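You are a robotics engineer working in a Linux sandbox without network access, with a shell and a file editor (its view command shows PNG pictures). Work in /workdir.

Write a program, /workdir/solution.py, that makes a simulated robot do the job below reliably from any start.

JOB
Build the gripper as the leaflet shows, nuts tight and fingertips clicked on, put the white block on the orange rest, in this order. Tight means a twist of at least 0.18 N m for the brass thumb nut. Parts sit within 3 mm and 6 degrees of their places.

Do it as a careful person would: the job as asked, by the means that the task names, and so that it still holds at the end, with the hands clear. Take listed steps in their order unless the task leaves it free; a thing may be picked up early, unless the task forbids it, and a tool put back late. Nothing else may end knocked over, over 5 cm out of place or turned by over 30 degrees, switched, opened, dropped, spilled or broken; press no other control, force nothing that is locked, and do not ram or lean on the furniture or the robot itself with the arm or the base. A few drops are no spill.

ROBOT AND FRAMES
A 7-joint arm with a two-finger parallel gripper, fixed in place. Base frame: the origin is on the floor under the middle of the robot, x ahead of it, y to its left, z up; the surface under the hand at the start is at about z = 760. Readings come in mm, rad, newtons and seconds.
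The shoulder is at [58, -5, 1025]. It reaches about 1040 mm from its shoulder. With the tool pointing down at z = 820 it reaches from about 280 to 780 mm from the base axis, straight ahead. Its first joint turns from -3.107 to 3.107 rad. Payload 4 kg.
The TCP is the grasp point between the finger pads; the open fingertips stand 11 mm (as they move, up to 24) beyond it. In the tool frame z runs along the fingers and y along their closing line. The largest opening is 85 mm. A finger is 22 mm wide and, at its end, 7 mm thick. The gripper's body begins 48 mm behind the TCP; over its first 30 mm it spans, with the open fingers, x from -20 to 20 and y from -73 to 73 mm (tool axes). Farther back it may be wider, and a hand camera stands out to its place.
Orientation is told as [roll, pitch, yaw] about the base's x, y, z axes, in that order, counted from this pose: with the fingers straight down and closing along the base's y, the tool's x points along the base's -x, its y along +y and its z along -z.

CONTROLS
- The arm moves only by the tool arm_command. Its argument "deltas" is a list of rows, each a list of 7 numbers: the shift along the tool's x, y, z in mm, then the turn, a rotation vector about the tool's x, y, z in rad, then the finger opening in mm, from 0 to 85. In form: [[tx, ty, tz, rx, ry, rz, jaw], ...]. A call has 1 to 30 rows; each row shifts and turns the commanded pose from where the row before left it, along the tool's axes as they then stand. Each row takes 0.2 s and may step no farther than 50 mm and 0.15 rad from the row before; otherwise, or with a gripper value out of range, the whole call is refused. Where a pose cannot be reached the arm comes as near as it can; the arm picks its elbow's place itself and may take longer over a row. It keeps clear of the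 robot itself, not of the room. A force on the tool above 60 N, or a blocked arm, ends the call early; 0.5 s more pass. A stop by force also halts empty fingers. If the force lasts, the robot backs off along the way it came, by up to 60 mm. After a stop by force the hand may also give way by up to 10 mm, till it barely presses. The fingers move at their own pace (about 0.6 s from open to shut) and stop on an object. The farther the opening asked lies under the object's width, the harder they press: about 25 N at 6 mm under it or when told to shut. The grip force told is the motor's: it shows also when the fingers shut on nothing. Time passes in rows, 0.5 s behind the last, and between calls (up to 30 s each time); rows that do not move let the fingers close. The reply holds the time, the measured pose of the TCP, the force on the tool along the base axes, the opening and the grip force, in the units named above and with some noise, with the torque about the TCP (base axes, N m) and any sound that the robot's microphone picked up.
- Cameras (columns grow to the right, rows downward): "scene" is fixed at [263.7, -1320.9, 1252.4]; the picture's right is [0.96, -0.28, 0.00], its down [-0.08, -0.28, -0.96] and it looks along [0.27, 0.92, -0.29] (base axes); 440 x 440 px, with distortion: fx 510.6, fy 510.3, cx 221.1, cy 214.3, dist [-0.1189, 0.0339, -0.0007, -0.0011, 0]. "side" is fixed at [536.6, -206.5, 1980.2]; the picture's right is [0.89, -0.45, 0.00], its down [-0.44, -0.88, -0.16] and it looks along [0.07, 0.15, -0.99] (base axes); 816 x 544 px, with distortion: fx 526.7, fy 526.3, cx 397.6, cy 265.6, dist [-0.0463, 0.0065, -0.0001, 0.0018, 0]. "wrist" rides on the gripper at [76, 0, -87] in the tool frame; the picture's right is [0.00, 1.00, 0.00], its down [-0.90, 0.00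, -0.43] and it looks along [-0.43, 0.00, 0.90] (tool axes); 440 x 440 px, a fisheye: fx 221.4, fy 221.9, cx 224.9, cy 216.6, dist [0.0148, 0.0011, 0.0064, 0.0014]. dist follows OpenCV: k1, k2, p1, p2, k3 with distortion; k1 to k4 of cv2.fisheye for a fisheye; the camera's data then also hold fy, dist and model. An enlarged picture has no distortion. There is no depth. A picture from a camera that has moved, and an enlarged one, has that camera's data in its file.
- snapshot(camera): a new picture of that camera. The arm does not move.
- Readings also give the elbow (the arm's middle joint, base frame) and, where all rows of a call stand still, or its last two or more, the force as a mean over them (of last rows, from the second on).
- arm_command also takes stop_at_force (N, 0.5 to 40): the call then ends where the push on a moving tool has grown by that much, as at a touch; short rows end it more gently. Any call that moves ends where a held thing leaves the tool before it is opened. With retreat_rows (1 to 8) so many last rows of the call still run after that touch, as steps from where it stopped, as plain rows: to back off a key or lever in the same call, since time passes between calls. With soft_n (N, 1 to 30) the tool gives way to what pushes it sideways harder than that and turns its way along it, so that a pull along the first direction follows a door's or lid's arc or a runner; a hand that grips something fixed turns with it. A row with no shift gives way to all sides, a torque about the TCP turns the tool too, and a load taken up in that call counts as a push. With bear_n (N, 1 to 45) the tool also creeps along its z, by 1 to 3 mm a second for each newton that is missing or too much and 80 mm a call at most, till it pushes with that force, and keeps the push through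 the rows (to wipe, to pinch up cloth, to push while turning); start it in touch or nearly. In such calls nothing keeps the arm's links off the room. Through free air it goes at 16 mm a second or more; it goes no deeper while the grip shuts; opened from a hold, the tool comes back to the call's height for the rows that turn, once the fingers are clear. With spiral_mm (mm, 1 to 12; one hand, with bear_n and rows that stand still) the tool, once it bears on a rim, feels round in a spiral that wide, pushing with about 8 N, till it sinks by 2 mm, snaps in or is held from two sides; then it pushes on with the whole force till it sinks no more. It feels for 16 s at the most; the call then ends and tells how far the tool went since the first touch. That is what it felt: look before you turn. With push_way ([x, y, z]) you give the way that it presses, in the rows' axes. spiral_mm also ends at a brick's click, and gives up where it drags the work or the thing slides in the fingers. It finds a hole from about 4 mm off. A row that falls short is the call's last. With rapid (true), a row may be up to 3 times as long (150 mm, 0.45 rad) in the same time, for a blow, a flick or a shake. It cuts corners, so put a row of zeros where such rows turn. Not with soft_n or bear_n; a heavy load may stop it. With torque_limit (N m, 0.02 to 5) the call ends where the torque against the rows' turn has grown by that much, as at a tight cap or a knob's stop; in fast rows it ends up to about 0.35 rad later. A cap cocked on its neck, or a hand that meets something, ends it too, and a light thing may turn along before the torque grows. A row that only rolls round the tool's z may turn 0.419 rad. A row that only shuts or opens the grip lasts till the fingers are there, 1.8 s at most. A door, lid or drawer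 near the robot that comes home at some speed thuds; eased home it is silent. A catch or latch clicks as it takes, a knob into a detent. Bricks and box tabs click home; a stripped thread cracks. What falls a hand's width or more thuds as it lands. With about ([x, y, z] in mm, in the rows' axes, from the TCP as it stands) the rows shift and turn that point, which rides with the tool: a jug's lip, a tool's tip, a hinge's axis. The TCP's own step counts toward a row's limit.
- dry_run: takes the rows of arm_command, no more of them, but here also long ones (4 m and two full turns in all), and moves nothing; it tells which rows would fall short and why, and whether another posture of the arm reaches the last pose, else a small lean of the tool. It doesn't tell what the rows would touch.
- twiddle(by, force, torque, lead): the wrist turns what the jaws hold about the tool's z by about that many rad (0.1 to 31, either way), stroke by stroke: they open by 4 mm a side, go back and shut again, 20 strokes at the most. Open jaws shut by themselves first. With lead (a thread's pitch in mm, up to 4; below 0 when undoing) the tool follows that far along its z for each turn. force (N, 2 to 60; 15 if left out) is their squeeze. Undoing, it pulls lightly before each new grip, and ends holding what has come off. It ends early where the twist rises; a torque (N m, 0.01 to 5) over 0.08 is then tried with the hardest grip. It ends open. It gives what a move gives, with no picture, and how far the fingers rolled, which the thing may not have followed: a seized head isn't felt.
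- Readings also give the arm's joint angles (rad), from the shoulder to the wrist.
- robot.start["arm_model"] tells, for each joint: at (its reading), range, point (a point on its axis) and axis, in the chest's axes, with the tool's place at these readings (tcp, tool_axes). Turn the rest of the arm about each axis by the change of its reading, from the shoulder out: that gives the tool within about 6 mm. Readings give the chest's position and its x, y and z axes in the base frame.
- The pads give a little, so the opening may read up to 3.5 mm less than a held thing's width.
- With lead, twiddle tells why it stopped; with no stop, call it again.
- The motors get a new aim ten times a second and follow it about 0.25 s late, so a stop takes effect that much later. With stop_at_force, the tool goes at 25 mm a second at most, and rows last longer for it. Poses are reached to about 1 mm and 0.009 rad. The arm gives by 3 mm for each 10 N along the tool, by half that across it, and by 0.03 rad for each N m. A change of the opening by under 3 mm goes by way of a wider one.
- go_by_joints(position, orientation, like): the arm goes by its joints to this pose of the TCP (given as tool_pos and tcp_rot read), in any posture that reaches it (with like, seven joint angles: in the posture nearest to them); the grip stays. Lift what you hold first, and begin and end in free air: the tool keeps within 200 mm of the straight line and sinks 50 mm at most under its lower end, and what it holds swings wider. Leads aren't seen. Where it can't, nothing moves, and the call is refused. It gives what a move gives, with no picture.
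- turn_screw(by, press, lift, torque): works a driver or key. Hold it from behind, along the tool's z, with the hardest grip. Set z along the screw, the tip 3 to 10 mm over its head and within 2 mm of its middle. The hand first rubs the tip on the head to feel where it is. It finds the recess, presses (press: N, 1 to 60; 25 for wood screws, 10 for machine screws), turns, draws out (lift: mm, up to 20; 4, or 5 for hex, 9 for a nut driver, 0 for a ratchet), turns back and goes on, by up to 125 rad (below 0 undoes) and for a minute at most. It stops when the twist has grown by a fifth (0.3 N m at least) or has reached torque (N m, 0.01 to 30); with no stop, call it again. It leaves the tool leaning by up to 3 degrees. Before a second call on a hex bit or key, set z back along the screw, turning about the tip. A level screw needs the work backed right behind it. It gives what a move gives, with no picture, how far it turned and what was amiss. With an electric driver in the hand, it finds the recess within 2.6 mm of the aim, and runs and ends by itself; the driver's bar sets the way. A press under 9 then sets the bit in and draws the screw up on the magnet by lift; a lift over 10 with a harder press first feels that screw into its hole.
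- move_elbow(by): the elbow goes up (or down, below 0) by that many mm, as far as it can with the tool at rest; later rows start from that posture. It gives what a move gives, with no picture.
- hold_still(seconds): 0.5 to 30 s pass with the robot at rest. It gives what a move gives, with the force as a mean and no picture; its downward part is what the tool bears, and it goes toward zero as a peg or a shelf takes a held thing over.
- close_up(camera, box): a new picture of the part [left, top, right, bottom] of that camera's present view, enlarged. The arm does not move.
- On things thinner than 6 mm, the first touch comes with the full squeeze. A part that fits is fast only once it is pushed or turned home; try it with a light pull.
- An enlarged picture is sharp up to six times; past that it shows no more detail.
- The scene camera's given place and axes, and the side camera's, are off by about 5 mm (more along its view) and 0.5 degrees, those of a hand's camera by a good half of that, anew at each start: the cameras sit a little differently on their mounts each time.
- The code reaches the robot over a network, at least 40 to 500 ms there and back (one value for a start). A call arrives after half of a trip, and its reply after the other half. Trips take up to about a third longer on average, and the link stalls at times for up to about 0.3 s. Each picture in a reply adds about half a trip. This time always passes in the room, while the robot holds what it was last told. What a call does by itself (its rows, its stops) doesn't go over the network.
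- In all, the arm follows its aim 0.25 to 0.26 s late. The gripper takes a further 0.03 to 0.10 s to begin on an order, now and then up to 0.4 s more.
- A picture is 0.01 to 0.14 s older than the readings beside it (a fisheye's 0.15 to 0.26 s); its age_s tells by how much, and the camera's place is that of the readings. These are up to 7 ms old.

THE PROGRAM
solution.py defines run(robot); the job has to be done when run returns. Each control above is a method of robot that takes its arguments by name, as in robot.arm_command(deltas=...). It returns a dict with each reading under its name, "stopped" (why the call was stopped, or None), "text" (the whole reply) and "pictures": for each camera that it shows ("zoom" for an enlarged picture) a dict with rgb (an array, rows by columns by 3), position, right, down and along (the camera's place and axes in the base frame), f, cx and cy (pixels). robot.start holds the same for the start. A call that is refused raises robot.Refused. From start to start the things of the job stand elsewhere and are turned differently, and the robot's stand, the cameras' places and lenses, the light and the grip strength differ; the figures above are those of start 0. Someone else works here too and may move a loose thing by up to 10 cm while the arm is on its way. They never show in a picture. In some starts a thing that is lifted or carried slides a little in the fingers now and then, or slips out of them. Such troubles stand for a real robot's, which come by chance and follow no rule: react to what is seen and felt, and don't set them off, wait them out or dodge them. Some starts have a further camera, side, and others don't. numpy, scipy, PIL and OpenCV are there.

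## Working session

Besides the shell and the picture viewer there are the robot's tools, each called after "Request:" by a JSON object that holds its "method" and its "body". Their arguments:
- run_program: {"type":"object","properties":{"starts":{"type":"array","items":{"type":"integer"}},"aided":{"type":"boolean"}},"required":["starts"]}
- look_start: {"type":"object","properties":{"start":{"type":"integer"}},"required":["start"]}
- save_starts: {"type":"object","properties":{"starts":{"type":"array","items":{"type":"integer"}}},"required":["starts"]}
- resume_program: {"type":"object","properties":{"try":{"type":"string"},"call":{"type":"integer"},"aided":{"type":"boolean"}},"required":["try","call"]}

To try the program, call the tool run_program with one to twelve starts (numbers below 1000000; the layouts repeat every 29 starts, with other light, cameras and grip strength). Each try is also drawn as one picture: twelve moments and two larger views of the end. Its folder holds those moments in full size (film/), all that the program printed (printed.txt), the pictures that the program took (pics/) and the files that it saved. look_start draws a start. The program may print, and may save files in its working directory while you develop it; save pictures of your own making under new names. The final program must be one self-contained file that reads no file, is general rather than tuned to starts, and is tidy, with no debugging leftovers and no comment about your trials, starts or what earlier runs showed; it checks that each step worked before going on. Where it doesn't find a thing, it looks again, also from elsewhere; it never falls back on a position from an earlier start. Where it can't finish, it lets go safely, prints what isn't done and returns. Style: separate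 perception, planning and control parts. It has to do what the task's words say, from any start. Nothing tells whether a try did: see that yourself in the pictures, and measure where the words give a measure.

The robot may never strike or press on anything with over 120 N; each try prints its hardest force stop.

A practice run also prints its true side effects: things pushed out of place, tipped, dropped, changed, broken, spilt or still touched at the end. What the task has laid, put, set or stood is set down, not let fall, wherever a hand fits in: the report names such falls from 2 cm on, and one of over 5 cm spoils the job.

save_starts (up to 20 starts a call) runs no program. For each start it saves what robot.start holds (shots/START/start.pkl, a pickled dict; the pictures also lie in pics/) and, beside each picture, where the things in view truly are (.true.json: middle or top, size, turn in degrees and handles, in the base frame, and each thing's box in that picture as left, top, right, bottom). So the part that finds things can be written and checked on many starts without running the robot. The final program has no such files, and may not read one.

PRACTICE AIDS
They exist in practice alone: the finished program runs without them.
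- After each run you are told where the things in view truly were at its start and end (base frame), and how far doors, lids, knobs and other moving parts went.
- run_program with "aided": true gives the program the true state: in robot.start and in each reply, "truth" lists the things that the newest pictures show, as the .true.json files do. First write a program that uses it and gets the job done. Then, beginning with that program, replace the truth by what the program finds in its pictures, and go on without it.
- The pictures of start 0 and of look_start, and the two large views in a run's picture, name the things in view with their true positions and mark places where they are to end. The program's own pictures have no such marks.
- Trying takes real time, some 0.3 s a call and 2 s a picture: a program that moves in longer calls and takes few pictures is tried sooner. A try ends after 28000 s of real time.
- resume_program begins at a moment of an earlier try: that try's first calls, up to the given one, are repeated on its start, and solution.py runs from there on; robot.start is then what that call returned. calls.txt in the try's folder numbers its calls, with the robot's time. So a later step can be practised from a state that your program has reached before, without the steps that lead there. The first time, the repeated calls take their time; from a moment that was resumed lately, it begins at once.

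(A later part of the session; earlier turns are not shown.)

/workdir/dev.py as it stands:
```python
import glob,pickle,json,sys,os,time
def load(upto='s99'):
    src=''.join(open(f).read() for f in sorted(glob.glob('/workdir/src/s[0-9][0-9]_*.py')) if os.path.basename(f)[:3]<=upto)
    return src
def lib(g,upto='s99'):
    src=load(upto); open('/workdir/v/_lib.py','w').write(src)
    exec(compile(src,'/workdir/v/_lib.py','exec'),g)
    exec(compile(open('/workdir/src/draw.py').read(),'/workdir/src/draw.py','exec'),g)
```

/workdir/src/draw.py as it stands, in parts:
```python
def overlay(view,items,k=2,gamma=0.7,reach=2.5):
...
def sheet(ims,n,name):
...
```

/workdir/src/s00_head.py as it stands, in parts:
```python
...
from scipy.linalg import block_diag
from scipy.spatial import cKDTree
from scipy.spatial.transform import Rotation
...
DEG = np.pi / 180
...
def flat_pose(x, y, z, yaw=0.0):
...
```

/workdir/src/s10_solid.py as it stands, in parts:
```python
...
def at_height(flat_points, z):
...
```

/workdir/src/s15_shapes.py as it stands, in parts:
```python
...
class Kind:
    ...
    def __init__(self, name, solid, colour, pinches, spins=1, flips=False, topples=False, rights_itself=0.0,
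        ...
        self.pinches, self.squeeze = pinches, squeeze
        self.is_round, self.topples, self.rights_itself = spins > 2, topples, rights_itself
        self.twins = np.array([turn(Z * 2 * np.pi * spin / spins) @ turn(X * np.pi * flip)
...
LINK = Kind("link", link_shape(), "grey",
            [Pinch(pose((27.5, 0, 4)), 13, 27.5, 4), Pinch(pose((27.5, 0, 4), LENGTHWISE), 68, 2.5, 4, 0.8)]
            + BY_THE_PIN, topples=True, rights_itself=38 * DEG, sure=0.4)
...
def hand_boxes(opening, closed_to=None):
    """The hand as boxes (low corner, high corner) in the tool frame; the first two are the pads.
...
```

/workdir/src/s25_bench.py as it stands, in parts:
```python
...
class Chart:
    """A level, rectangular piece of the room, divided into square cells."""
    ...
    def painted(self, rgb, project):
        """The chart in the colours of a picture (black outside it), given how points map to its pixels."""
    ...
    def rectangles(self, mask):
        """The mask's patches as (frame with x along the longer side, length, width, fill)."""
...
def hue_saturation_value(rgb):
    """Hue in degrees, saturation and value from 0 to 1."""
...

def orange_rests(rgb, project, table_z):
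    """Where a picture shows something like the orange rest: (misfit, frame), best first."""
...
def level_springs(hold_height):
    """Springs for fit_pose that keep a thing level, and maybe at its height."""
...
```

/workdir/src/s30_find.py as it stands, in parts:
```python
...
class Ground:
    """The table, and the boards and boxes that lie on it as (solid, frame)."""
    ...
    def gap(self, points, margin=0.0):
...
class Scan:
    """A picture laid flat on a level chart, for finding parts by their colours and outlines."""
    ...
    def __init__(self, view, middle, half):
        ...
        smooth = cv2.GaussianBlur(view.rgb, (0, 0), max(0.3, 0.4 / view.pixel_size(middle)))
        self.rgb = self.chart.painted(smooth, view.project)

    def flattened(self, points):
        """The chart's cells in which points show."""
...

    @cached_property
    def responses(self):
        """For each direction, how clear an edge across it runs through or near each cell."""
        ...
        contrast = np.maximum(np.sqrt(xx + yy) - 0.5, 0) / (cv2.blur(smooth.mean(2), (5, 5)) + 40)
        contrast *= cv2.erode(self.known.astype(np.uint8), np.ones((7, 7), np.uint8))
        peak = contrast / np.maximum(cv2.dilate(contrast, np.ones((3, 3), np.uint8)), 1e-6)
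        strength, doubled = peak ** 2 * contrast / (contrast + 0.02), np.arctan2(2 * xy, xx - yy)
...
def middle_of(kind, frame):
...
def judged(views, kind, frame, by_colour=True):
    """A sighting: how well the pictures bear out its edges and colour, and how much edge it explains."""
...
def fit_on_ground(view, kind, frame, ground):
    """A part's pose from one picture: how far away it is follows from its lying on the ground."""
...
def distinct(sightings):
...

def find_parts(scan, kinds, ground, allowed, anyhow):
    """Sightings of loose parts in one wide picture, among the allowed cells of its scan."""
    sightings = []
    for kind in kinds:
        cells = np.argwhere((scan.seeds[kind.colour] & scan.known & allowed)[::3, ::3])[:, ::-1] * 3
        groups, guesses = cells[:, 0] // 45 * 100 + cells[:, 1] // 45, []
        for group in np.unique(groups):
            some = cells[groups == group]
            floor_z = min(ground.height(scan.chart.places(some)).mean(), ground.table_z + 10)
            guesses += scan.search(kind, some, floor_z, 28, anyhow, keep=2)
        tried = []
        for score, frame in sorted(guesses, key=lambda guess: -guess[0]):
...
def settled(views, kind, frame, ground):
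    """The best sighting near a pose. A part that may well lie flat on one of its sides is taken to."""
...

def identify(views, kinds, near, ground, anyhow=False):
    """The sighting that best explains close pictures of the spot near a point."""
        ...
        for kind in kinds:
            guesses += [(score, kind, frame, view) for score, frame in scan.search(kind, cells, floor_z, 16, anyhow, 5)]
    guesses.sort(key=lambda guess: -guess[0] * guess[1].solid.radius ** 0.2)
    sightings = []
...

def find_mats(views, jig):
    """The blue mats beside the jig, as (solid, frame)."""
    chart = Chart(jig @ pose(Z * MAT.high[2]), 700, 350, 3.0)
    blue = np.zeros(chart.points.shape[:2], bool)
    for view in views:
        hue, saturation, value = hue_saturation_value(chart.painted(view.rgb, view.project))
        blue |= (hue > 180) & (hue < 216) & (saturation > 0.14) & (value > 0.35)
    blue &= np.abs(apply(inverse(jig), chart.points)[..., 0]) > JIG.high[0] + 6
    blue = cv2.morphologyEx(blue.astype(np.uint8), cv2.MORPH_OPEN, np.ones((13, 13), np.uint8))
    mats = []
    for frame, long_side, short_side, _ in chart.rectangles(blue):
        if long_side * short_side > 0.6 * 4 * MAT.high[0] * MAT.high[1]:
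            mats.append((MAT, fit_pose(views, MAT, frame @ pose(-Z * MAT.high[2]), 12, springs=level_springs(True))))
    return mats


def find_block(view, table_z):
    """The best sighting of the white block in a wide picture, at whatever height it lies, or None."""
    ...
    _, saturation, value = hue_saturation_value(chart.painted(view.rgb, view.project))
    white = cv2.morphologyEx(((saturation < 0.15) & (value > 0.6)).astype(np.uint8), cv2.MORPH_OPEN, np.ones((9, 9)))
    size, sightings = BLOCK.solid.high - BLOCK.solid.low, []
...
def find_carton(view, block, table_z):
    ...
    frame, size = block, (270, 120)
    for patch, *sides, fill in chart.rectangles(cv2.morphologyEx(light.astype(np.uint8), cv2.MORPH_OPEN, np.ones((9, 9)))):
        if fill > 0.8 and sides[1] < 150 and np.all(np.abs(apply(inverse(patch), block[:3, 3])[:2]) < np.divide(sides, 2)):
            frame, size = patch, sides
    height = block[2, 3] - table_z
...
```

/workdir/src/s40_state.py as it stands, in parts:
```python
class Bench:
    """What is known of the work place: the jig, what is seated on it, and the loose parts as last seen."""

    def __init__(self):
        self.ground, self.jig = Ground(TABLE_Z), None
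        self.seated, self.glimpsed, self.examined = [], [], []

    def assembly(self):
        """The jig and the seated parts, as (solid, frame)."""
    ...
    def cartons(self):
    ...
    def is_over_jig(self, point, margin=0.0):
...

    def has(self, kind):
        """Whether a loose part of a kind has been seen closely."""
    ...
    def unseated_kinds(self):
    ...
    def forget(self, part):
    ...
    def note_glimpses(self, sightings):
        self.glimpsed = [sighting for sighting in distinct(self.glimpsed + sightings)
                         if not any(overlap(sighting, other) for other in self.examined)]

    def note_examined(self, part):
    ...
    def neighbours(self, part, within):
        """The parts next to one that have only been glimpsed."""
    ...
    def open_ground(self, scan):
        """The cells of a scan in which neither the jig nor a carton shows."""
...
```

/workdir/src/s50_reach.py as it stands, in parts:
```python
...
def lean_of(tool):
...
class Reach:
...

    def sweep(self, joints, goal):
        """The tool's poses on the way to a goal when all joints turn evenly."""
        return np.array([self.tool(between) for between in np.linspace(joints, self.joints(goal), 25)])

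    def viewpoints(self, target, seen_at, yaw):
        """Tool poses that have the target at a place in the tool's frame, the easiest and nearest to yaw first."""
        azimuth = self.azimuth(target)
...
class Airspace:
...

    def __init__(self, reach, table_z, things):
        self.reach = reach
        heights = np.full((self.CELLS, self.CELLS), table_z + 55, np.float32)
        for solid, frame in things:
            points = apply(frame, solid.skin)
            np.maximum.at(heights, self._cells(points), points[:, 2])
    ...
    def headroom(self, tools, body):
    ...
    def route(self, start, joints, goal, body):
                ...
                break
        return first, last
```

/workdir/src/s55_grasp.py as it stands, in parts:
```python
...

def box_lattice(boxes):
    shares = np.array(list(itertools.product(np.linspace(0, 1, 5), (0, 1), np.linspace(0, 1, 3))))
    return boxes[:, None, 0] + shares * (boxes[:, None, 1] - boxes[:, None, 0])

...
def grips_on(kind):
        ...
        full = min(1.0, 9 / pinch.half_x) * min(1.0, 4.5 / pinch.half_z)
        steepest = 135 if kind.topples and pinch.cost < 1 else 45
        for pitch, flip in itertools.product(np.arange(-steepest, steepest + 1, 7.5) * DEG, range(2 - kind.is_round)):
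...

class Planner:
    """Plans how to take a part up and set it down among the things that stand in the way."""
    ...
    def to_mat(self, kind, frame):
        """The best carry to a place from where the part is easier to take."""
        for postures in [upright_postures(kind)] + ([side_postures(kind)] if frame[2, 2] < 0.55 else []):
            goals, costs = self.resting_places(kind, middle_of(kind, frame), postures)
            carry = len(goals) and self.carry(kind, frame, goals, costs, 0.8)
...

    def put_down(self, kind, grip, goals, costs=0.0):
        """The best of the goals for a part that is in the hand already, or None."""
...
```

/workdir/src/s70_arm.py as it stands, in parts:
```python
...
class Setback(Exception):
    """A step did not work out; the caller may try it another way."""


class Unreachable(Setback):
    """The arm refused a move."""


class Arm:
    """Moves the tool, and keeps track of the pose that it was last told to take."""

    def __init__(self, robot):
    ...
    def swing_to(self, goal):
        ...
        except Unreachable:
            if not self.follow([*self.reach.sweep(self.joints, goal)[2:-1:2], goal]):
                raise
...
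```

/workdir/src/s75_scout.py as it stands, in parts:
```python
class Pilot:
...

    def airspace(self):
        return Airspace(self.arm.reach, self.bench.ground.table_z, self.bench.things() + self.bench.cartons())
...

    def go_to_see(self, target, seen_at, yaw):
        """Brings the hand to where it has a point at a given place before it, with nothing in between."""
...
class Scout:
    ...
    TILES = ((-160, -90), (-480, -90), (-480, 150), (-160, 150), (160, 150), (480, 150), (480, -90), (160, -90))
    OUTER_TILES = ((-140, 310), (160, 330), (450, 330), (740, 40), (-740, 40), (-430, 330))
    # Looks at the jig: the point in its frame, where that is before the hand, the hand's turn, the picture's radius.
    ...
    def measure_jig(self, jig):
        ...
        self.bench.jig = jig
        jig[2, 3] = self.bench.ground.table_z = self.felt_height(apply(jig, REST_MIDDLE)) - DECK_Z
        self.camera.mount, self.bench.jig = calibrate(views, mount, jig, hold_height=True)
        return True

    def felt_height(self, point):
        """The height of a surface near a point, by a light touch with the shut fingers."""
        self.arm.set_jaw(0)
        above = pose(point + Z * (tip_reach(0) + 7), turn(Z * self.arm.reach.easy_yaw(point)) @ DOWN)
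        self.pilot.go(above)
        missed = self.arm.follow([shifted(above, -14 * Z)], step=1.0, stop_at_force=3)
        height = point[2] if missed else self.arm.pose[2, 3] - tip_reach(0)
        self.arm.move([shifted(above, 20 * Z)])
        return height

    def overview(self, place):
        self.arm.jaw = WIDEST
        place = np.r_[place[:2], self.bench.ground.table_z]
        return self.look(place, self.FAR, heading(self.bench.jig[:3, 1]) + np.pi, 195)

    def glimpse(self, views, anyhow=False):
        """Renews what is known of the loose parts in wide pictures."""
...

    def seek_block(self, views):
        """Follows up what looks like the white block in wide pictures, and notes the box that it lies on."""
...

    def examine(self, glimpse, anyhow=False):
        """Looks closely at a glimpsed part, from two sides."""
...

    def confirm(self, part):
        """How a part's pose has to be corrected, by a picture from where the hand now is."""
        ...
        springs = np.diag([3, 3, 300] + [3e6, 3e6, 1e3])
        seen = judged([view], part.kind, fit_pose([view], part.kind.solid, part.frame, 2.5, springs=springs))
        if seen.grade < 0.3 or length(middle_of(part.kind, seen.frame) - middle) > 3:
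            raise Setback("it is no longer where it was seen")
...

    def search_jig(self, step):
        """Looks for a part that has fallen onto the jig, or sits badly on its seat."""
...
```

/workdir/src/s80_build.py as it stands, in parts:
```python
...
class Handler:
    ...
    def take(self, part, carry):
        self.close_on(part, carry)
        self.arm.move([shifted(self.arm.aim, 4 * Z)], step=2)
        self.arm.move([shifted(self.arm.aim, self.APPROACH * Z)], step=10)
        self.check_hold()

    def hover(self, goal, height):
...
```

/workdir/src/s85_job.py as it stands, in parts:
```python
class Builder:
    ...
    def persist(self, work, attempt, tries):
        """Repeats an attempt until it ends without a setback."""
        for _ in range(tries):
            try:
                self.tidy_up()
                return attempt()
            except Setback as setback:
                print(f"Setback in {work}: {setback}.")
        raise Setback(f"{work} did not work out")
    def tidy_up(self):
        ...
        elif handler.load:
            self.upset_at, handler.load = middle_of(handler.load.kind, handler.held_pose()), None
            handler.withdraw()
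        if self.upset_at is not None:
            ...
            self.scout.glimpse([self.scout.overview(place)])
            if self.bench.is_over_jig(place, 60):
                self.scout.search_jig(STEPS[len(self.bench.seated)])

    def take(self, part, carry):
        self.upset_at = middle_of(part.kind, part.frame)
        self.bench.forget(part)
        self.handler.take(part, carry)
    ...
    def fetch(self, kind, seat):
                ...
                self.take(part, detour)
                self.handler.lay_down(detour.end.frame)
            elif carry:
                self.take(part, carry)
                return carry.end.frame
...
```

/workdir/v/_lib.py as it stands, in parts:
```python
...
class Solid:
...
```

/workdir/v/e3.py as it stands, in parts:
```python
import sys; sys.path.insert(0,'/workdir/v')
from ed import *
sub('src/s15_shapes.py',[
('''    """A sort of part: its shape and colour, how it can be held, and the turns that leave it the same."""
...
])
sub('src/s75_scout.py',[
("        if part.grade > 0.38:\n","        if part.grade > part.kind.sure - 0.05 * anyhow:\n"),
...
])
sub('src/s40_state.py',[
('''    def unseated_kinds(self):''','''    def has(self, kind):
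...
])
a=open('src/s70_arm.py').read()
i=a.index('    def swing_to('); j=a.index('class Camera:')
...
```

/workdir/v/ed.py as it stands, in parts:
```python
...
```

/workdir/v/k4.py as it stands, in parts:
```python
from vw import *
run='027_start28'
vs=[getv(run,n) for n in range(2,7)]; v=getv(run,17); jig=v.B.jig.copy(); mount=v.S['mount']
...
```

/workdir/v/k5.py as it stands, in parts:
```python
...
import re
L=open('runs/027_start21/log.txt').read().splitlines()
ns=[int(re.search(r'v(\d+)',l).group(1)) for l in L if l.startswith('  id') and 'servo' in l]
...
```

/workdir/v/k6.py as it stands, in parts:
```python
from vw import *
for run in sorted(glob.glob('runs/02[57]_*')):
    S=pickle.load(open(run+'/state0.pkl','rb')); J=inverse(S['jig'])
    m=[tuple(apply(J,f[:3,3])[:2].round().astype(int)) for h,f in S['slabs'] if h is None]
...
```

```bash
cd /workdir; cp -r src v/src_027; cat > v/e4.py <<'E'
import sys; sys.path.insert(0,'/workdir/v')
from ed import *
def cut(path,a,b,new):
    s=open(path).read(); i=s.index(a); j=s.index(b,i) if b else len(s); open(path,'w').write(s[:i]+new+s[j:])
# ---- perception
F='src/s30_find.py'
sub(F,[
('def find_parts(scan, kinds, ground, allowed, anyhow):\n    """Sightings of loose parts in one wide picture, among the allowed cells of its scan."""',
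 'def find_parts(scan, kinds, ground, allowed, tumbled):\n    """Sightings of loose parts in the allowed cells of a wide picture\'s scan. Tumbled kinds may lie anyhow."""'),
("scan.search(kind, some, floor_z, 28, anyhow, keep=2)","scan.search(kind, some, floor_z, 28, kind in tumbled, keep=2)"),
("def identify(views, kinds, near, ground, anyhow=False):","def identify(views, kinds, near, ground, tumbled=()):"),
("            guesses += [(score, kind, frame, view) for score, frame in scan.search(kind, cells, floor_z, 16, anyhow, 5)]\n",
 "            found = scan.search(kind, cells, floor_z, 16, kind in tumbled, keep=5)\n            guesses += [(score, kind, frame, view) for score, frame in found]\n"),
('''    sightings = []
    for _, kind, frame, view in guesses[:12]:
        frame = fit_pose(views, kind.solid, fit_on_ground(view, kind, frame, ground), 5.0, rounds=10)
        sighting = judged(views, kind, frame)
        afloat = abs(ground.gap(apply(frame, kind.solid.corners), -1))
        sightings.append(sighting._replace(evidence=sighting.evidence * np.clip(1.1 - afloat / 25, 0.6, 1)))
    best = max(sightings, key=lambda sighting: sighting.evidence)
    best = settled(views, best.kind, best.frame, ground)
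''','''
    def fitted(kind, guess):
        sighting = judged(views, kind, fit_pose(views, kind.solid, guess, 5.0, rounds=10))
        afloat = abs(ground.gap(apply(sighting.frame, kind.solid.corners), -1))
        return sighting._replace(evidence=sighting.evidence * np.clip(1.1 - afloat / 25, 0.6, 1))

    best = max((fitted(kind, fit_on_ground(view, kind, frame, ground)) for _, kind, frame, view in guesses[:12]),
               key=lambda sighting: sighting.evidence)
    if best.kind in tumbled:
        waist = best.kind.pinches[0].frame
        overturned = fitted(best.kind, best.frame @ waist @ pose(rotation=turn(X * np.pi)) @ inverse(waist))
        best = max(best, overturned, key=lambda sighting: sighting.evidence)
    best = settled(views, best.kind, best.frame, ground)
'''),
])
cut(F,'def find_mats(','def find_block(','''def find_mats(views, jig):
    """The blue mats at the two ends of the jig, as (solid, frame)."""
    chart = Chart(jig @ pose(Z * MAT.high[2]), 700, 350, 3.0)
    colours = [hue_saturation_value(chart.painted(view.rgb, view.project)) for view in views]
    beside_jig, mats = np.abs(apply(inverse(jig), chart.points)[..., 0]) > JIG.high[0] + 6, {}
    for least in (0.14, 0.19, 0.25):
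        blue = beside_jig & np.any([(hue > 180) & (hue < 216) & (saturation > least) & (value > 0.35)
                                    for hue, saturation, value in colours], axis=0)
        for patch, long_side, short_side, _ in chart.rectangles(opened(blue, 13)):
            x, y, _ = apply(inverse(jig), patch[:3, 3])
            if long_side * short_side > 0.6 * 4 * MAT.high[0] * MAT.high[1] and abs(y) < 150:
                frame = fit_pose(views, MAT, patch @ pose(-Z * MAT.high[2]), 12, springs=level_springs(True))
                mats.setdefault(x > 0, []).append(frame)
    return [(MAT, max(frames, key=partial(support, views, MAT, tolerance=2.0))) for frames in mats.values()]


''')
sub(F,[
("cv2.morphologyEx(((saturation < 0.15) & (value > 0.6)).astype(np.uint8), cv2.MORPH_OPEN, np.ones((9, 9)))","opened((saturation < 0.15) & (value > 0.6), 9)"),
("cv2.morphologyEx(light.astype(np.uint8), cv2.MORPH_OPEN, np.ones((9, 9)))","opened(light, 9)"),
("        if fill > 0.8 and sides[1] < 150 and np.all(np.abs(apply(inverse(patch), block[:3, 3])[:2]) < np.divide(sides, 2)):\n",
 "        is_under_block = np.all(2 * np.abs(apply(inverse(patch), block[:3, 3])[:2]) < sides)\n        if fill > 0.8 and sides[1] < 150 and is_under_block:\n"),
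])
sub('src/s25_bench.py',[('def orange_rests(','''def opened(mask, size):
    """A mask without what is thinner than a size."""
    return cv2.morphologyEx(mask.astype(np.uint8), cv2.MORPH_OPEN, np.ones((size, size), np.uint8))


def orange_rests(''')])
# ---- state
sub('src/s40_state.py',[
('''    """What is known of the work place: the jig, what is seated on it, and the loose parts as last seen."""
''','''    """What is known of the work place: the jig, what is seated on it, and the loose parts as last seen."""

    # The strip along the table's edge, in the jig's frame, in which loose parts are looked for.
    WORK_AREA = np.array([(-640, -330), (640, 290)])
'''),
("        self.seated, self.glimpsed, self.examined = [], [], []\n","        self.seated, self.glimpsed, self.examined, self.tumbled = [], [], [], set()\n"),
('''    def has(self, kind):''','''    def is_in_work_area(self, points, margin=0.0):
        places = apply(inverse(self.jig), points)[..., :2]
        return np.all((places > self.WORK_AREA[0] - margin) & (places < self.WORK_AREA[1] + margin), axis=-1)

    def is_possible(self, part):
        """Whether a sighting lies in the work area, and takes no room that the jig or a seated part has."""
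        skin = apply(part.frame, part.kind.solid.skin)
        on_seat = [other for other in self.seated if other.kind.colour == part.kind.colour
                   and length(middle_of(other.kind, other.frame) - middle_of(part.kind, part.frame)) < 7]
        taken = np.any([solid.contains(apply(inverse(frame), skin)) for solid, frame in self.assembly()], axis=0)
        return self.is_in_work_area(middle_of(part.kind, part.frame)) and not on_seat and taken.mean() < 0.2

    def ground_under(self, part):
        """What a part lies on: on the jig, that may be at any height."""
        if self.is_over_jig(middle_of(part.kind, part.frame), 5):
            return Ground(apply(part.frame, part.kind.solid.corners)[:, 2].min())
        return self.ground

    def has(self, kind):'''),
("        self.glimpsed = [sighting for sighting in distinct(self.glimpsed + sightings)\n",
 "        self.glimpsed = [sighting for sighting in distinct(self.glimpsed + list(filter(self.is_possible, sightings)))\n"),
])
# ---- scout
S='src/s75_scout.py'
sub(S,[
("        jig[2, 3] = self.bench.ground.table_z = self.felt_height(apply(jig, REST_MIDDLE)) - DECK_Z\n",
 "        jig[2, 3] = self.bench.ground.table_z = self.felt_height(apply(jig, REST_MIDDLE)) - DECK_Z\n"),
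])
cut(S,'    def felt_height(','    def overview(','''    def felt_height(self, point):
        """The height of a surface near a point, by two light touches with the shut fingers."""
        arm = self.arm
        arm.set_jaw(0)
        above = pose(point + Z * (tip_reach(0) + 22), turn(Z * arm.reach.easy_yaw(point)) @ DOWN)
        self.pilot.go(above)
        for depth, step in ((44, 2.0), (8, 0.8)):
            if arm.follow([shifted(arm.aim, -depth * Z)], step=step, stop_at_force=3):
                raise Setback("the fingers did not feel the orange rest")
            height = arm.pose[2, 3] - tip_reach(0)
            arm.move([shifted(arm.aim, 4 * Z)], pause=1)
        arm.move([above])
        return height

''')
cut(S,'    def glimpse(','    def seek_block(','''    def glimpse(self, views):
        """Renews what is known of the loose parts in wide pictures."""
        bench = self.bench
        kinds = [kind for kind in bench.unseated_kinds()
                 if kind is not BLOCK or (kind in bench.tumbled and not bench.has(BLOCK))]
        for part in bench.glimpsed + bench.examined:
            if part.kind in kinds and any(view.shows(view.project(part.frame[:3, 3]), 40) for view in views):
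                bench.forget(part)
        for view in views:
            scan = Scan(view, view.ground_point(bench.ground.table_z + 12), 250)
            allowed = bench.open_ground(scan) & bench.is_in_work_area(scan.chart.points, 20)
            bench.note_glimpses(find_parts(scan, kinds, bench.ground, allowed, bench.tumbled))

    def survey(self, shift=0.0):
        """Looks over the whole work area, and behind it too if the block does not show there."""
        bench = self.bench
        views = [self.overview(apply(bench.jig, (x + shift * np.sign(x), y, 0))) for x, y in self.TILES]
        if sum(solid is MAT for solid, _ in bench.ground.slabs) < 2:
            bench.ground.slabs = bench.cartons() + find_mats(views, bench.jig)
        self.seek_block(views)
        for x, y in self.BACK_TILES:
            if not bench.has(BLOCK):
                self.seek_block([self.overview(apply(bench.jig, (x + shift, y, 0)))])
        self.glimpse(views)

''')
sub(S,[("OUTER_TILES = ((-140, 310), (160, 330), (450, 330), (740, 40), (-740, 40), (-430, 330))","BACK_TILES = ((-140, 300), (-400, 300), (120, 300))")])
cut(S,'    def examine(','    def confirm(','''    def examine(self, glimpse):
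        """Looks closely at a glimpsed part, from two sides."""
        bench = self.bench
        kinds = [kind for kind in bench.unseated_kinds()
                 if kind is glimpse.kind or kind.colour == glimpse.kind.colour == "grey"]
        with suppress(Setback):
            if kinds:
                middle, radius = middle_of(glimpse.kind, glimpse.frame), max(kind.solid.radius for kind in kinds) + 20
                yaw = self.arm.reach.easy_yaw(middle)
                yaw += wrap(2 * (heading(glimpse.frame[:3, 0]) - yaw)) / 2 * (glimpse.kind.colour == "grey")
                self.arm.jaw = WIDEST
                views = [self.look(middle, seen_at, yaw, radius) for seen_at in self.NEAR]
                part = identify(views, kinds, middle, bench.ground_under(glimpse), bench.tumbled)
                if part.grade > part.kind.sure - 0.05 * (part.kind in bench.tumbled) and bench.is_possible(part):
                    bench.note_examined(part)
        bench.forget(glimpse)

    def follow_leads(self, kind):
        """Examines what may be a part of a kind, the likeliest first, till one is found."""
        bench = self.bench
        for _ in range(8):
            leads = [glimpse for glimpse in bench.glimpsed
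                     if glimpse.kind is kind or glimpse.kind.colour == kind.colour == "grey"]
            if leads and not bench.has(kind):
                self.examine(max(leads, key=lambda lead: lead.grade + 0.3 * (lead.kind is kind)))

    def locate(self, kind):
        """A loose part of a kind, seen closely enough to take it, with its neighbours seen closely too."""
        bench = self.bench
        for search in (None, self.survey, partial(self.search_jig, kind), partial(self.survey, 70)):
            if search:
                search()
                bench.tumbled.add(kind)
            self.follow_leads(kind)
            for part in sorted(bench.examined, key=lambda part: -part.grade - bench.is_over_jig(part.frame[:3, 3])):
                if part.kind is kind:
                    for neighbour in bench.neighbours(part, 35):
                        if any(neighbour is glimpse for glimpse in bench.glimpsed):
                            self.examine(neighbour)
                    if any(part is other for other in bench.examined):
                        return part
        raise Missing(f"no {kind.name} was found")

''')
sub(S,[("        seen = judged([view], part.kind, fit_pose([view], part.kind.solid, part.frame, 2.5, springs=springs))\n        if seen.grade < 0.3 or",
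 "        frame = fit_pose([view], part.kind.solid, part.frame, 2.5, springs=springs)\n        seen = judged([view], part.kind, frame, by_colour=False)\n        if seen.grade < 0.33 or")])
cut(S,'    def search_jig(',None,'''    def check_seat(self, step):
        """Takes note of a part that lies on its seat or just over it, so that it is fitted anew."""
        part = self.inspect(step.kind, self.bench.jig @ step.seat)
        if part.grade > 0.5:
            self.bench.note_examined(part)

    def search_jig(self, kind):
        """Looks for a part that has fallen onto the jig, at any of its levels."""
        bench, found = self.bench, []
        self.arm.jaw = WIDEST
        for x, y, spin in ((-55, 0, 0), (55, 0, 0), (0, 0, np.pi)):
            middle = apply(bench.jig, (x, y, PLATE_Z))
            view = self.look(middle, (60, 0, 190), self.arm.reach.easy_yaw(middle) + np.pi / 2 + spin, 150)
            scan = Scan(view, middle, 190)
            scan.explain(bench.assembly())
            for level in (6, PLATE_Z, DECK_Z - 4):
                ground = Ground(bench.ground.table_z + level)
                found += filter(bench.is_possible, find_parts(scan, [kind], ground, ~bench.open_ground(scan), [kind]))
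        bench.note_glimpses(distinct(found)[:3])
''')
sub('src/s70_arm.py',[('''    """A step did not work out; the caller may try it another way."""
''','''    """A step did not work out; the caller may try it another way."""

    tries_used = 1


class Missing(Setback):
    """A whole search did not bring a part to light."""

    tries_used = 4
''')])
sub(F,[("        self.rgb = self.chart.painted(smooth, view.project)\n","        self.rgb = self.chart.painted(smooth, view.project)\n        self.explained = np.zeros(self.known.shape, np.uint8)\n"),
('''    @cached_property
    def responses(self):''','''    def explain(self, things):
        """Leaves the edges of known things, given as (solid, frame), out of the search."""
        for solid, frame in things:
            points = apply(frame, solid.points[solid.edges_seen_from(apply(inverse(frame), self.view.eye))[0]])
            for cell in np.rint(self.flattened(points[~self.view.blocked(points)])).astype(int):
                cv2.circle(self.explained, tuple(map(int, cell)), 2, 1, -1)

    @cached_property
    def responses(self):'''),
("np.ones((7, 7), np.uint8))\n        peak","np.ones((7, 7), np.uint8)) * (1 - self.explained)\n        peak")])
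# ---- job
sub('src/s85_job.py',[
('''        for _ in range(tries):
            try:
                self.tidy_up()
                return attempt()
            except Setback as setback:
''','''        while tries > 0:
            try:
                self.tidy_up()
                return attempt()
            except Setback as setback:
                tries -= setback.tries_used
'''),
('''            self.upset_at, handler.load = middle_of(handler.load.kind, handler.held_pose()), None
''','''            self.bench.tumbled.add(handler.load.kind)
            self.upset_at, handler.load = middle_of(handler.load.kind, handler.held_pose()), None
'''),
('''            if self.bench.is_over_jig(place, 60):
                self.scout.search_jig(STEPS[len(self.bench.seated)])
''','''            if self.bench.is_over_jig(place, 60):
                step = STEPS[len(self.bench.seated)]
                self.scout.check_seat(step)
                if not any(self.bench.is_over_jig(part.frame[:3, 3]) for part in self.bench.examined):
                    self.scout.search_jig(step.kind)
'''),
("                self.handler.lay_down(detour.end.frame)\n","                self.handler.lay_down(detour.end.frame)\n                self.bench.tumbled.add(kind)\n"),
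])
E
python v/e4.py; cat > v/k7.py <<'E'
from vw import *
for run in sorted(glob.glob('runs/02[57]_*')):
    S=pickle.load(open(run+'/state0.pkl','rb')); J=inverse(S['jig']); r=run[5:]
    vs=[getv(r,n) for n in range(7,15)]
    old=[f for h,f in S['slabs'] if h is None]; new=[f for _,f in find_mats(vs,S['jig'])]
    print(r.replace('_start','/'),' '.join('%d:%.2f'%(min(length(f[:3,3]-o[:3,3]) for o in old),support(vs,MAT,f,2.0)) for f in new),end=' | ')
vs=[getv('027_start6',n) for n in (158,159)]
for n,near in ((158,(439,375,777)),(154,(490,386,777))):
    vs=[getv('027_start6',k) for k in (n,n+1)]; r=identify(vs,[NUT],np.array(near,float),vs[0].B.ground,[NUT]); print('\n',r.grade,r.frame[2,2],middle_of(NUT,r.frame))
E
./py v/k7.py
```

```text
025/0 0:0.88 0:0.94 | 025/10 0:0.80 0:0.80 | 025/11 0:0.87 0:0.28 | 025/12 0:0.78 0:0.89 | 025/15 0:0.88 0:0.42 | 025/16 0:0.86 0:0.75 | 025/17 0:0.86 0:0.89 | 025/19 0:0.85 0:0.87 | 025/20 0:0.92 0:0.89 | 025/22 0:0.88 0:0.77 | 025/4 0:0.87 0:0.85 | 025/6 0:0.87 0:0.84 | 027/13 0:0.69 0:0.86 | 027/14 0:0.89 0:0.86 | 027/15 0:0.88 0:0.90 | 027/16 0:0.86 0:0.75 | 027/18 0:0.84 0:0.85 | 027/21 0:0.83 0:0.84 | 027/23 0:0.79 0:0.90 | 027/24 0:0.87 0:0.82 | 027/25 0:0.76 0:0.83 | 027/26 0:0.92 0:0.84 | 027/28 0:0.81 0:0.40 | 027/6 0:0.86 0:0.86 | 
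 0.6946081246051236 -0.9999999999999982 [438.8 374.7 777.8]

 0.7165611999267956 0.9999999999999961 [490.  385.6 777.8]
```

```bash
cd /workdir; cat > v/e5.py <<'E'
import sys; sys.path.insert(0,'/workdir/v')
from ed import *
sub('src/s30_find.py',[('''                frame = fit_pose(views, MAT, patch @ pose(-Z * MAT.high[2]), 12, springs=level_springs(True))
                mats.setdefault(x > 0, []).append(frame)
''','''                spare = np.array([long_side, short_side]) / 2 - MAT.high[:2]
                for corner in itertools.product((1, -1), repeat=2):
                    guess = patch @ pose((*(spare * corner), -MAT.high[2]))
                    mats.setdefault(x > 0, []).append(fit_pose(views, MAT, guess, 12, springs=level_springs(True)))
''')])
E
python v/e5.py; cat > v/k7.py <<'E'
from vw import *
import time
ims=[]
for r in ('025_start11','025_start15','027_start28','027_start21'):
    S=pickle.load(open('runs/'+r+'/state0.pkl','rb')); J=inverse(S['jig'])
    vs=[getv(r,n) for n in range(7,15)]; t=time.time()
    old=[f for h,f in S['slabs'] if h is None]; new=[f for _,f in find_mats(vs,S['jig'])]
    print(r.replace('_start','/'),' '.join('%d:%.2f'%(min(length(f[:3,3]-o[:3,3]) for o in old),support(vs,MAT,f,2.0)) for f in new),'%.0fs'%(time.time()-t))
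E
./py v/k7.py
```

```text
025/11 0:0.87 41:0.48 2s
025/15 0:0.88 16:0.90 2s
027/28 0:0.81 26:0.92 2s
027/21 0:0.83 0:0.84 2s
```

```bash
cd /workdir; cat > v/k8.py <<'E'
from vw import *
r='025_start11'; S=pickle.load(open('runs/'+r+'/state0.pkl','rb')); jig=S['jig']
vs=[getv(r,n) for n in range(7,15)]; m=find_mats(vs,jig)
ims=[cv2.resize(overlay(vs[i],m,k=1),(400,400)) for i in (4,5,6,7)]
sheet(ims,4,'v/a.png')
for v in vs[4:6]:
    for p in ((300,-40),(380,-40),(200,250),(300,150)):
        px=v.project(apply(jig,(*p,10)))
        if v.shows(px): print(p,np.ravel(hue_saturation_value(sample(cv2.blur(v.rgb,(9,9)),px[None,None]))).round(2).tolist())
E
./py v/k8.py | cut -c1-100
```

```text
(200, 250) [180.0, 0.029999999329447746, 0.30000001192092896]
(300, 150) [150.0, 0.019999999552965164, 0.3400000035762787]
(300, 150) [30.0, 0.03999999910593033, 0.18000000715255737]
```

View /workdir/v/a.png

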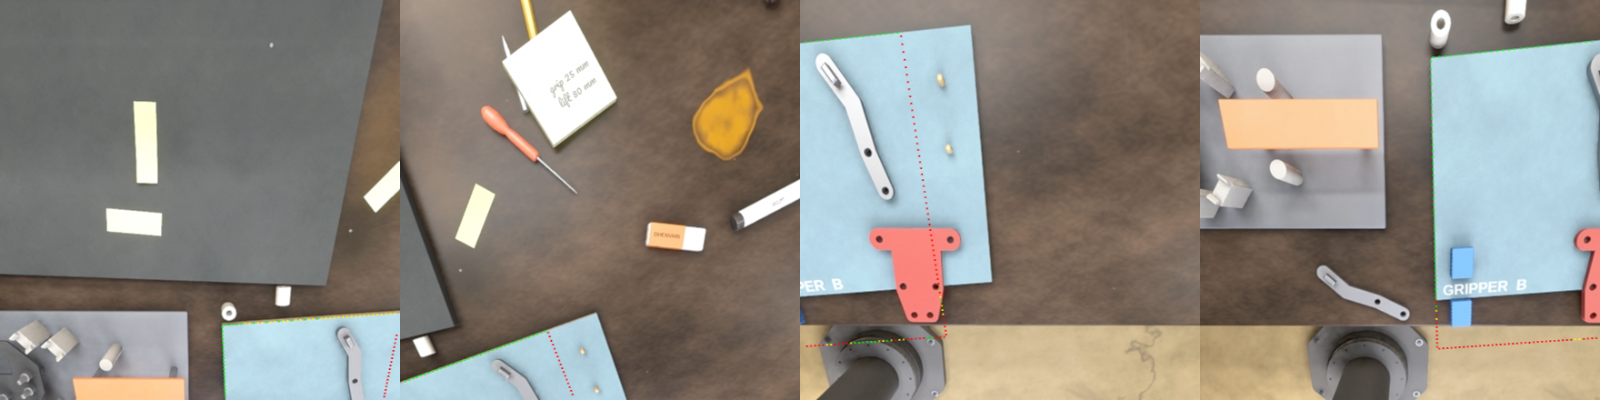

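```bash
cd /workdir; cat > v/e6.py <<'E'
import sys; sys.path.insert(0,'/workdir/v')
from ed import *
def cut(path,a,b,new):
    s=open(path).read(); i=s.index(a); j=s.index(b,i) if b else len(s); open(path,'w').write(s[:i]+new+s[j:])
sub('src/s30_find.py',[('''                spare = np.array([long_side, short_side]) / 2 - MAT.high[:2]
                for corner in itertools.product((1, -1), repeat=2):
                    guess = patch @ pose((*(spare * corner), -MAT.high[2]))
''','''                for way_x, way_y, yaw in itertools.product((1, -1), (1, -1), (0, np.pi / 2)):
                    spare = np.array([long_side, short_side]) / 2 - np.abs(turn(Z * yaw) @ MAT.high)[:2]
                    guess = patch @ flat_pose(*spare * (way_x, way_y), -MAT.high[2], yaw)
''')])
R='src/s50_reach.py'
sub(R,[('''    def sweep(self, joints, goal):
        """The tool's poses on the way to a goal when all joints turn evenly."""
        return np.array([self.tool(between) for between in np.linspace(joints, self.joints(goal), 25)])
''','''    def sweep(self, joints, goal):
        """The tool's poses on the way to a goal when all joints turn evenly."""
        end = self.joints(goal)
        count = int(np.max(np.abs(end - joints) * (32, 32, 20, 26, 14, 14, 7.5))) + 2
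        return np.array([self.tool(between) for between in np.linspace(joints, end, count)])
'''),
('''    def __init__(self, reach, table_z, things):
        self.reach = reach
        heights = np.full((self.CELLS, self.CELLS), table_z + 55, np.float32)
        for solid, frame in things:
''','''    def __init__(self, reach, bench, unseen_height):
        """Things that have not been seen are taken to be that high in the work area, and far higher outside it."""
        self.reach = reach
        heights = np.full((self.CELLS, self.CELLS), bench.ground.table_z + unseen_height, np.float32)
        if bench.jig is not None:
            places = (np.indices(heights.shape + (1,)).reshape(3, -1).T - self.CELLS / 2) * self.CELL
            heights[~bench.is_in_work_area(places, 75).reshape(heights.shape)] = bench.ground.table_z + 170
        for solid, frame in bench.things() + bench.cartons():
'''),
('''                break
        return first, last
''','''                break
        return first, last

    def low_path(self, start, joints, goal, body):
        """Poses from over the start to over the goal, each no higher than it has to be."""
        tools = [start, *self.reach.sweep(joints, goal)[1:-1], goal]
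        heights = maximum_filter1d([tool[2, 3] + 9 - self.headroom(tool, body) for tool in tools], 5)
        heights[-1] = max(heights[-1], goal[2, 3])
        return [self.raised(shifted(tool, Z * (height - tool[2, 3])), height) for tool, height in zip(tools, heights)]
''')])
sub('src/s00_head.py',[("from scipy.spatial import cKDTree","from scipy.ndimage import maximum_filter1d\nfrom scipy.spatial import cKDTree")])
sub('src/s70_arm.py',[("self.reach.sweep(self.joints, goal)[2:-1:2]","self.reach.sweep(self.joints, goal)[1:-1]")])
S='src/s75_scout.py'
cut(S,'    def airspace(','    def go_to_see(','''    def airspace(self, unseen_height=55):
        return Airspace(self.arm.reach, self.bench, unseen_height)

    def body(self, load=None):
        """Points of the hand, and of what it holds, in the tool's frame."""
        hand = [box_lattice(hand_boxes(opening), (3, 4, 8)).reshape(-1, 3)
                for opening in (self.arm.jaw, self.arm.width)]
        return np.vstack(hand + ([] if load is None else [apply(load.in_tool, load.kind.solid.skin[::4])]))

    def go(self, goal, load=None):
        """Goes to a pose. A load is carried low where the hand need not lean much."""
        arm = self.arm
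        if load and max(lean_of(arm.aim), lean_of(goal)) < 32 * DEG:
            *path, last = self.airspace(33).low_path(arm.aim, arm.joints, goal, self.body(load))
            arm.move([*path, last])
        else:
            first, last = self.airspace().route(arm.aim, arm.joints, goal, self.body(load))
            if not np.allclose(first, arm.aim):
                arm.move([first])
        arm.swing_to(last)
        if np.allclose(last, goal):
            arm.move([goal], pause=1)
        elif not arm.follow([goal], step=5.0, pause=2, stop_at_force=6):
            arm.move([last], step=10.0)
            raise Setback("the hand met something on its way down")

''')
G='src/s55_grasp.py'
sub(G,[('''def box_lattice(boxes):
    shares = np.array(list(itertools.product(np.linspace(0, 1, 5), (0, 1), np.linspace(0, 1, 3))))
''','''def box_lattice(boxes, counts=(5, 2, 3)):
    shares = np.indices(counts).reshape(3, -1).T / np.subtract(counts, 1)
'''),
("steepest = 135 if kind.topples and pinch.cost < 1 else 45","steepest = 135 if pinch.cost < 1 and not (kind.flips and not kind.topples) else 45"),
('''class Planner:''','''def toppling_postures(kind):
    """Rotations in which a long, flat part stands on end so that it falls over into its upright position."""
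    return [(turn(Y * sign * lean * DEG), lean / 60) for sign in (1, -1) for lean in (62, 74) if kind.colour == "grey"]


class Planner:'''),
("        for postures in [upright_postures(kind)] + ([side_postures(kind)] if frame[2, 2] < 0.55 else []):\n",
 "        overturning = [side_postures(kind) if kind.topples else [], toppling_postures(kind)]\n        for postures in [upright_postures(kind)] + (overturning if frame[2, 2] < 0.55 else []):\n"),
('''    def put_down(self''','''    def sidestep(self, kind, frame, grip):
        """The shortest level shift after which a gripped part can rise without catching under anything, or None."""
        skin, boxes = apply(frame, kind.solid.skin[::2]), hand_boxes(grip.width)
        points = self.points[self.tree.query_ball_point(middle_of(kind, frame)[:2], 200)]
        above = points[points[:, 2] > skin[:, 2].max() + 1]
        roofs, walls = cKDTree(above[:, :2]), cKDTree(points[points[:, 2] > skin[:, 2].min() + 2.5])
        ways = list(at_height(circle(0, 0, 1), 0))
        for distance in range(0, 46, 3):
            for way in list(ways):
                shift, tool = distance * way, shifted(frame @ grip.tool, distance * way)
                if distance and (walls.query(skin + shift)[0].min() < min(1.5, walls.query(skin)[0].min())
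                                 or np.isinf(self.crowding(tool, boxes, points))):
                    ways = [other for other in ways if other is not way]
                elif roofs.query((skin + shift)[:, :2])[0].min() > 1.8:
                    return shift
        return None

    def put_down(self''')])
sub('src/s15_shapes.py',[("self.is_round, self.topples, self.rights_itself = spins > 2, topples, rights_itself","self.is_round, self.flips, self.topples, self.rights_itself = spins > 2, flips, topples, rights_itself")])
sub(G,[("pinch.cost < 1 and not (kind.flips and not kind.topples) else 45","pinch.cost < 1 and (kind.topples or not kind.flips) else 45")])
sub('src/s80_build.py',[('''        self.close_on(part, carry)
        self.arm.move([shifted(self.arm.aim, 4 * Z)], step=2)
        self.arm.move([shifted(self.arm.aim, self.APPROACH * Z)], step=10)
        self.check_hold()
''','''        """Grips a part and lifts it; one that lies under a piece of the jig is first drawn out from there."""
        arm, shift = self.arm, None
        if self.bench.is_over_jig(part.frame[:3, 3], 30) and part.frame[2, 3] < self.bench.jig[2, 3] + PLATE_Z:
            shift = self.planner().sidestep(part.kind, part.frame, carry.grip)
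        self.close_on(part, carry)
        if shift is None:
            arm.move([shifted(arm.aim, 4 * Z)], step=2)
            arm.move([shifted(arm.aim, self.APPROACH * Z)], step=10)
        elif not arm.follow([shifted(arm.aim, offset) for offset in (Z, shift + Z, shift + 80 * Z)], step=3,
                            stop_at_force=4):
            self.set_down_here()
            raise Setback("it caught on the jig")
        self.check_hold()
''')])
E
python v/e6.py; ./py v/k7.py; grep -n "^def circle" -A4 src/s10_solid.py; cat > v/k9.py <<'E'
from vw import *
import time
v=getv('027_start26',85); B=v.B; t=time.time()
scan=Scan(v,apply(B.jig,(0,0,PLATE_Z)),190); scan.explain(B.assembly()); found=[]
for level in (6,PLATE_Z,DECK_Z-4):
    r=find_parts(scan,[LINK],Ground(B.ground.table_z+level),~B.open_ground(scan),[LINK])
    print(level,[(round(s.grade,2),middle_of(LINK,s.frame).round().tolist(),bool(B.is_possible(s))) for s in r],'%.0fs'%(time.time()-t)); found+=filter(B.is_possible,r)
lead=distinct(found)[0]
vs=[getv('027_start26',n) for n in (86,87)]
p=identify(vs,[LINK],middle_of(LINK,lead.frame),B.ground_under(lead),[LINK]); print(p.grade,middle_of(LINK,p.frame),p.frame[2,2])
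S=pickle.load(open('runs/027_start26/state4.pkl','rb')); P=Planner(Reach(S['start']),B.ground,B.assembly())
for f in (P.to_seat(LINK,p.frame,B.jig@STEPS[4].seat),P.to_mat(LINK,p.frame)):
    print(f and (f.cost,f.grip.width,lean_of(f.start.frame@f.grip.tool)/DEG,P.sidestep(LINK,p.frame,f.grip)),'%.0fs'%(time.time()-t))
E
./py v/k9.py
```

```text
025/11 0:0.87 63:0.87 4s
025/15 0:0.88 16:0.90 4s
027/28 0:0.81 26:0.92 5s
027/21 0:0.83 0:0.84 5s
12:def circle(x, y, radius):
13-    return arc(x, y, radius, 0, 360)[:-1]
14-
15-
16-def rectangle(x0, x1, y0, y1):
6 [(np.float64(0.72), [439.0, 112.0, 777.0], False), (np.float64(0.49), [362.0, 238.0, 789.0], True), (np.float64(0.43), [391.0, 2.0, 775.0], True), (np.float64(0.4), [363.0, 204.0, 786.0], True), (np.float64(0.36), [391.0, 263.0, 778.0], True), (np.float64(0.31), [363.0, 239.0, 774.0], True)] 3s
40.0 [(np.float64(0.62), [433.0, 116.0, 814.0], True), (np.float64(0.48), [366.0, 227.0, 824.0], True), (np.float64(0.32), [391.0, 182.0, 811.0], False), (np.float64(0.3), [364.0, 231.0, 819.0], True)] 5s
64.0 [(np.float64(0.41), [371.0, 225.0, 846.0], True), (np.float64(0.4), [428.0, 118.0, 836.0], True)] 7s
0.2857747296608208 [432.7 110.8 809.5] 0.9670622290883973
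None 170s
(np.float64(2.504999732785745), np.int64(6), np.float64(14.746333603521764), None) 170s
```

```bash
cd /workdir; ls; ls v | head -100; wc -l src/*; cat mk
```

```text
__pycache__
dev.py
mk
pics
py
runs
shots
solution.py
src
start0
v
NONUT
_lib.py
a.png
a1.py
a2.py
a3.py
a4.py
b.png
b1.py
b2.py
b3.py
b4.py
b5.py
b6.py
b7.py
ba.py
c1.py
c2.py
c27.npy
c3.py
cases.pkl
collect.py
d1.py
data.py
e1.py
e2.py
e3.py
e4.py
e5.py
e6.py
ed.py
fj.py
fj2.py
fp.py
g.py
h1.py
h2.py
h3.py
h4.pkl
h4.py
h5.py
i1.py
i2.py
jig.pkl
jig2.pkl
jr.py
k1.py
k2.py
k3.py
k4.py
k5.py
k6.py
k7.py
k8.py
k9.py
lay.py
leaf.png
leaf1.png
leaf2.png
leaf3.png
leaf4.png
leaf5.png
leaf6.png
log.py
p0.png
p1.png
p2.png
p3.png
p4.png
p5.png
p6.png
pfit.py
poses_a.pkl
poses_b.pkl
rect.py
resume.txt
side0.png
side1.png
sight1.pkl
sight10.pkl
sight11.pkl
sight12.pkl
sight15.pkl
sight17.pkl
sight2.pkl
sight24.pkl
sight3.pkl
sight6.pkl
sight7.pkl
sight8.pkl
src_027
st.py
sum.py
t1.png
t1.py
t10.png
t11.png
t12.png
t15.png
t17.png
    83 src/base.py
    18 src/draw.py
   116 src/s00_head.py
   162 src/s10_solid.py
   233 src/s15_shapes.py
   166 src/s20_view.py
   136 src/s25_bench.py
   437 src/s30_find.py
    78 src/s40_state.py
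   137 src/s50_reach.py
   240 src/s55_grasp.py
   156 src/s70_arm.py
   264 src/s75_scout.py
   183 src/s80_build.py
   151 src/s85_job.py
    11 src/s90_run.py
  2571 total
#!/bin/bash
# mk script.py : aided dev solution = lib + script ;  mk : final solution
cd /workdir
if [ -z "$1" ]; then cat src/s[0-9][0-9]_*.py > solution.py
else (cat src/s[0-9][0-9]_*.py; echo; echo "import pickle,sys,os,time"; cat src/draw.py "$@") > solution.py; fi
python -m py_compile solution.py && wc -l solution.py
```

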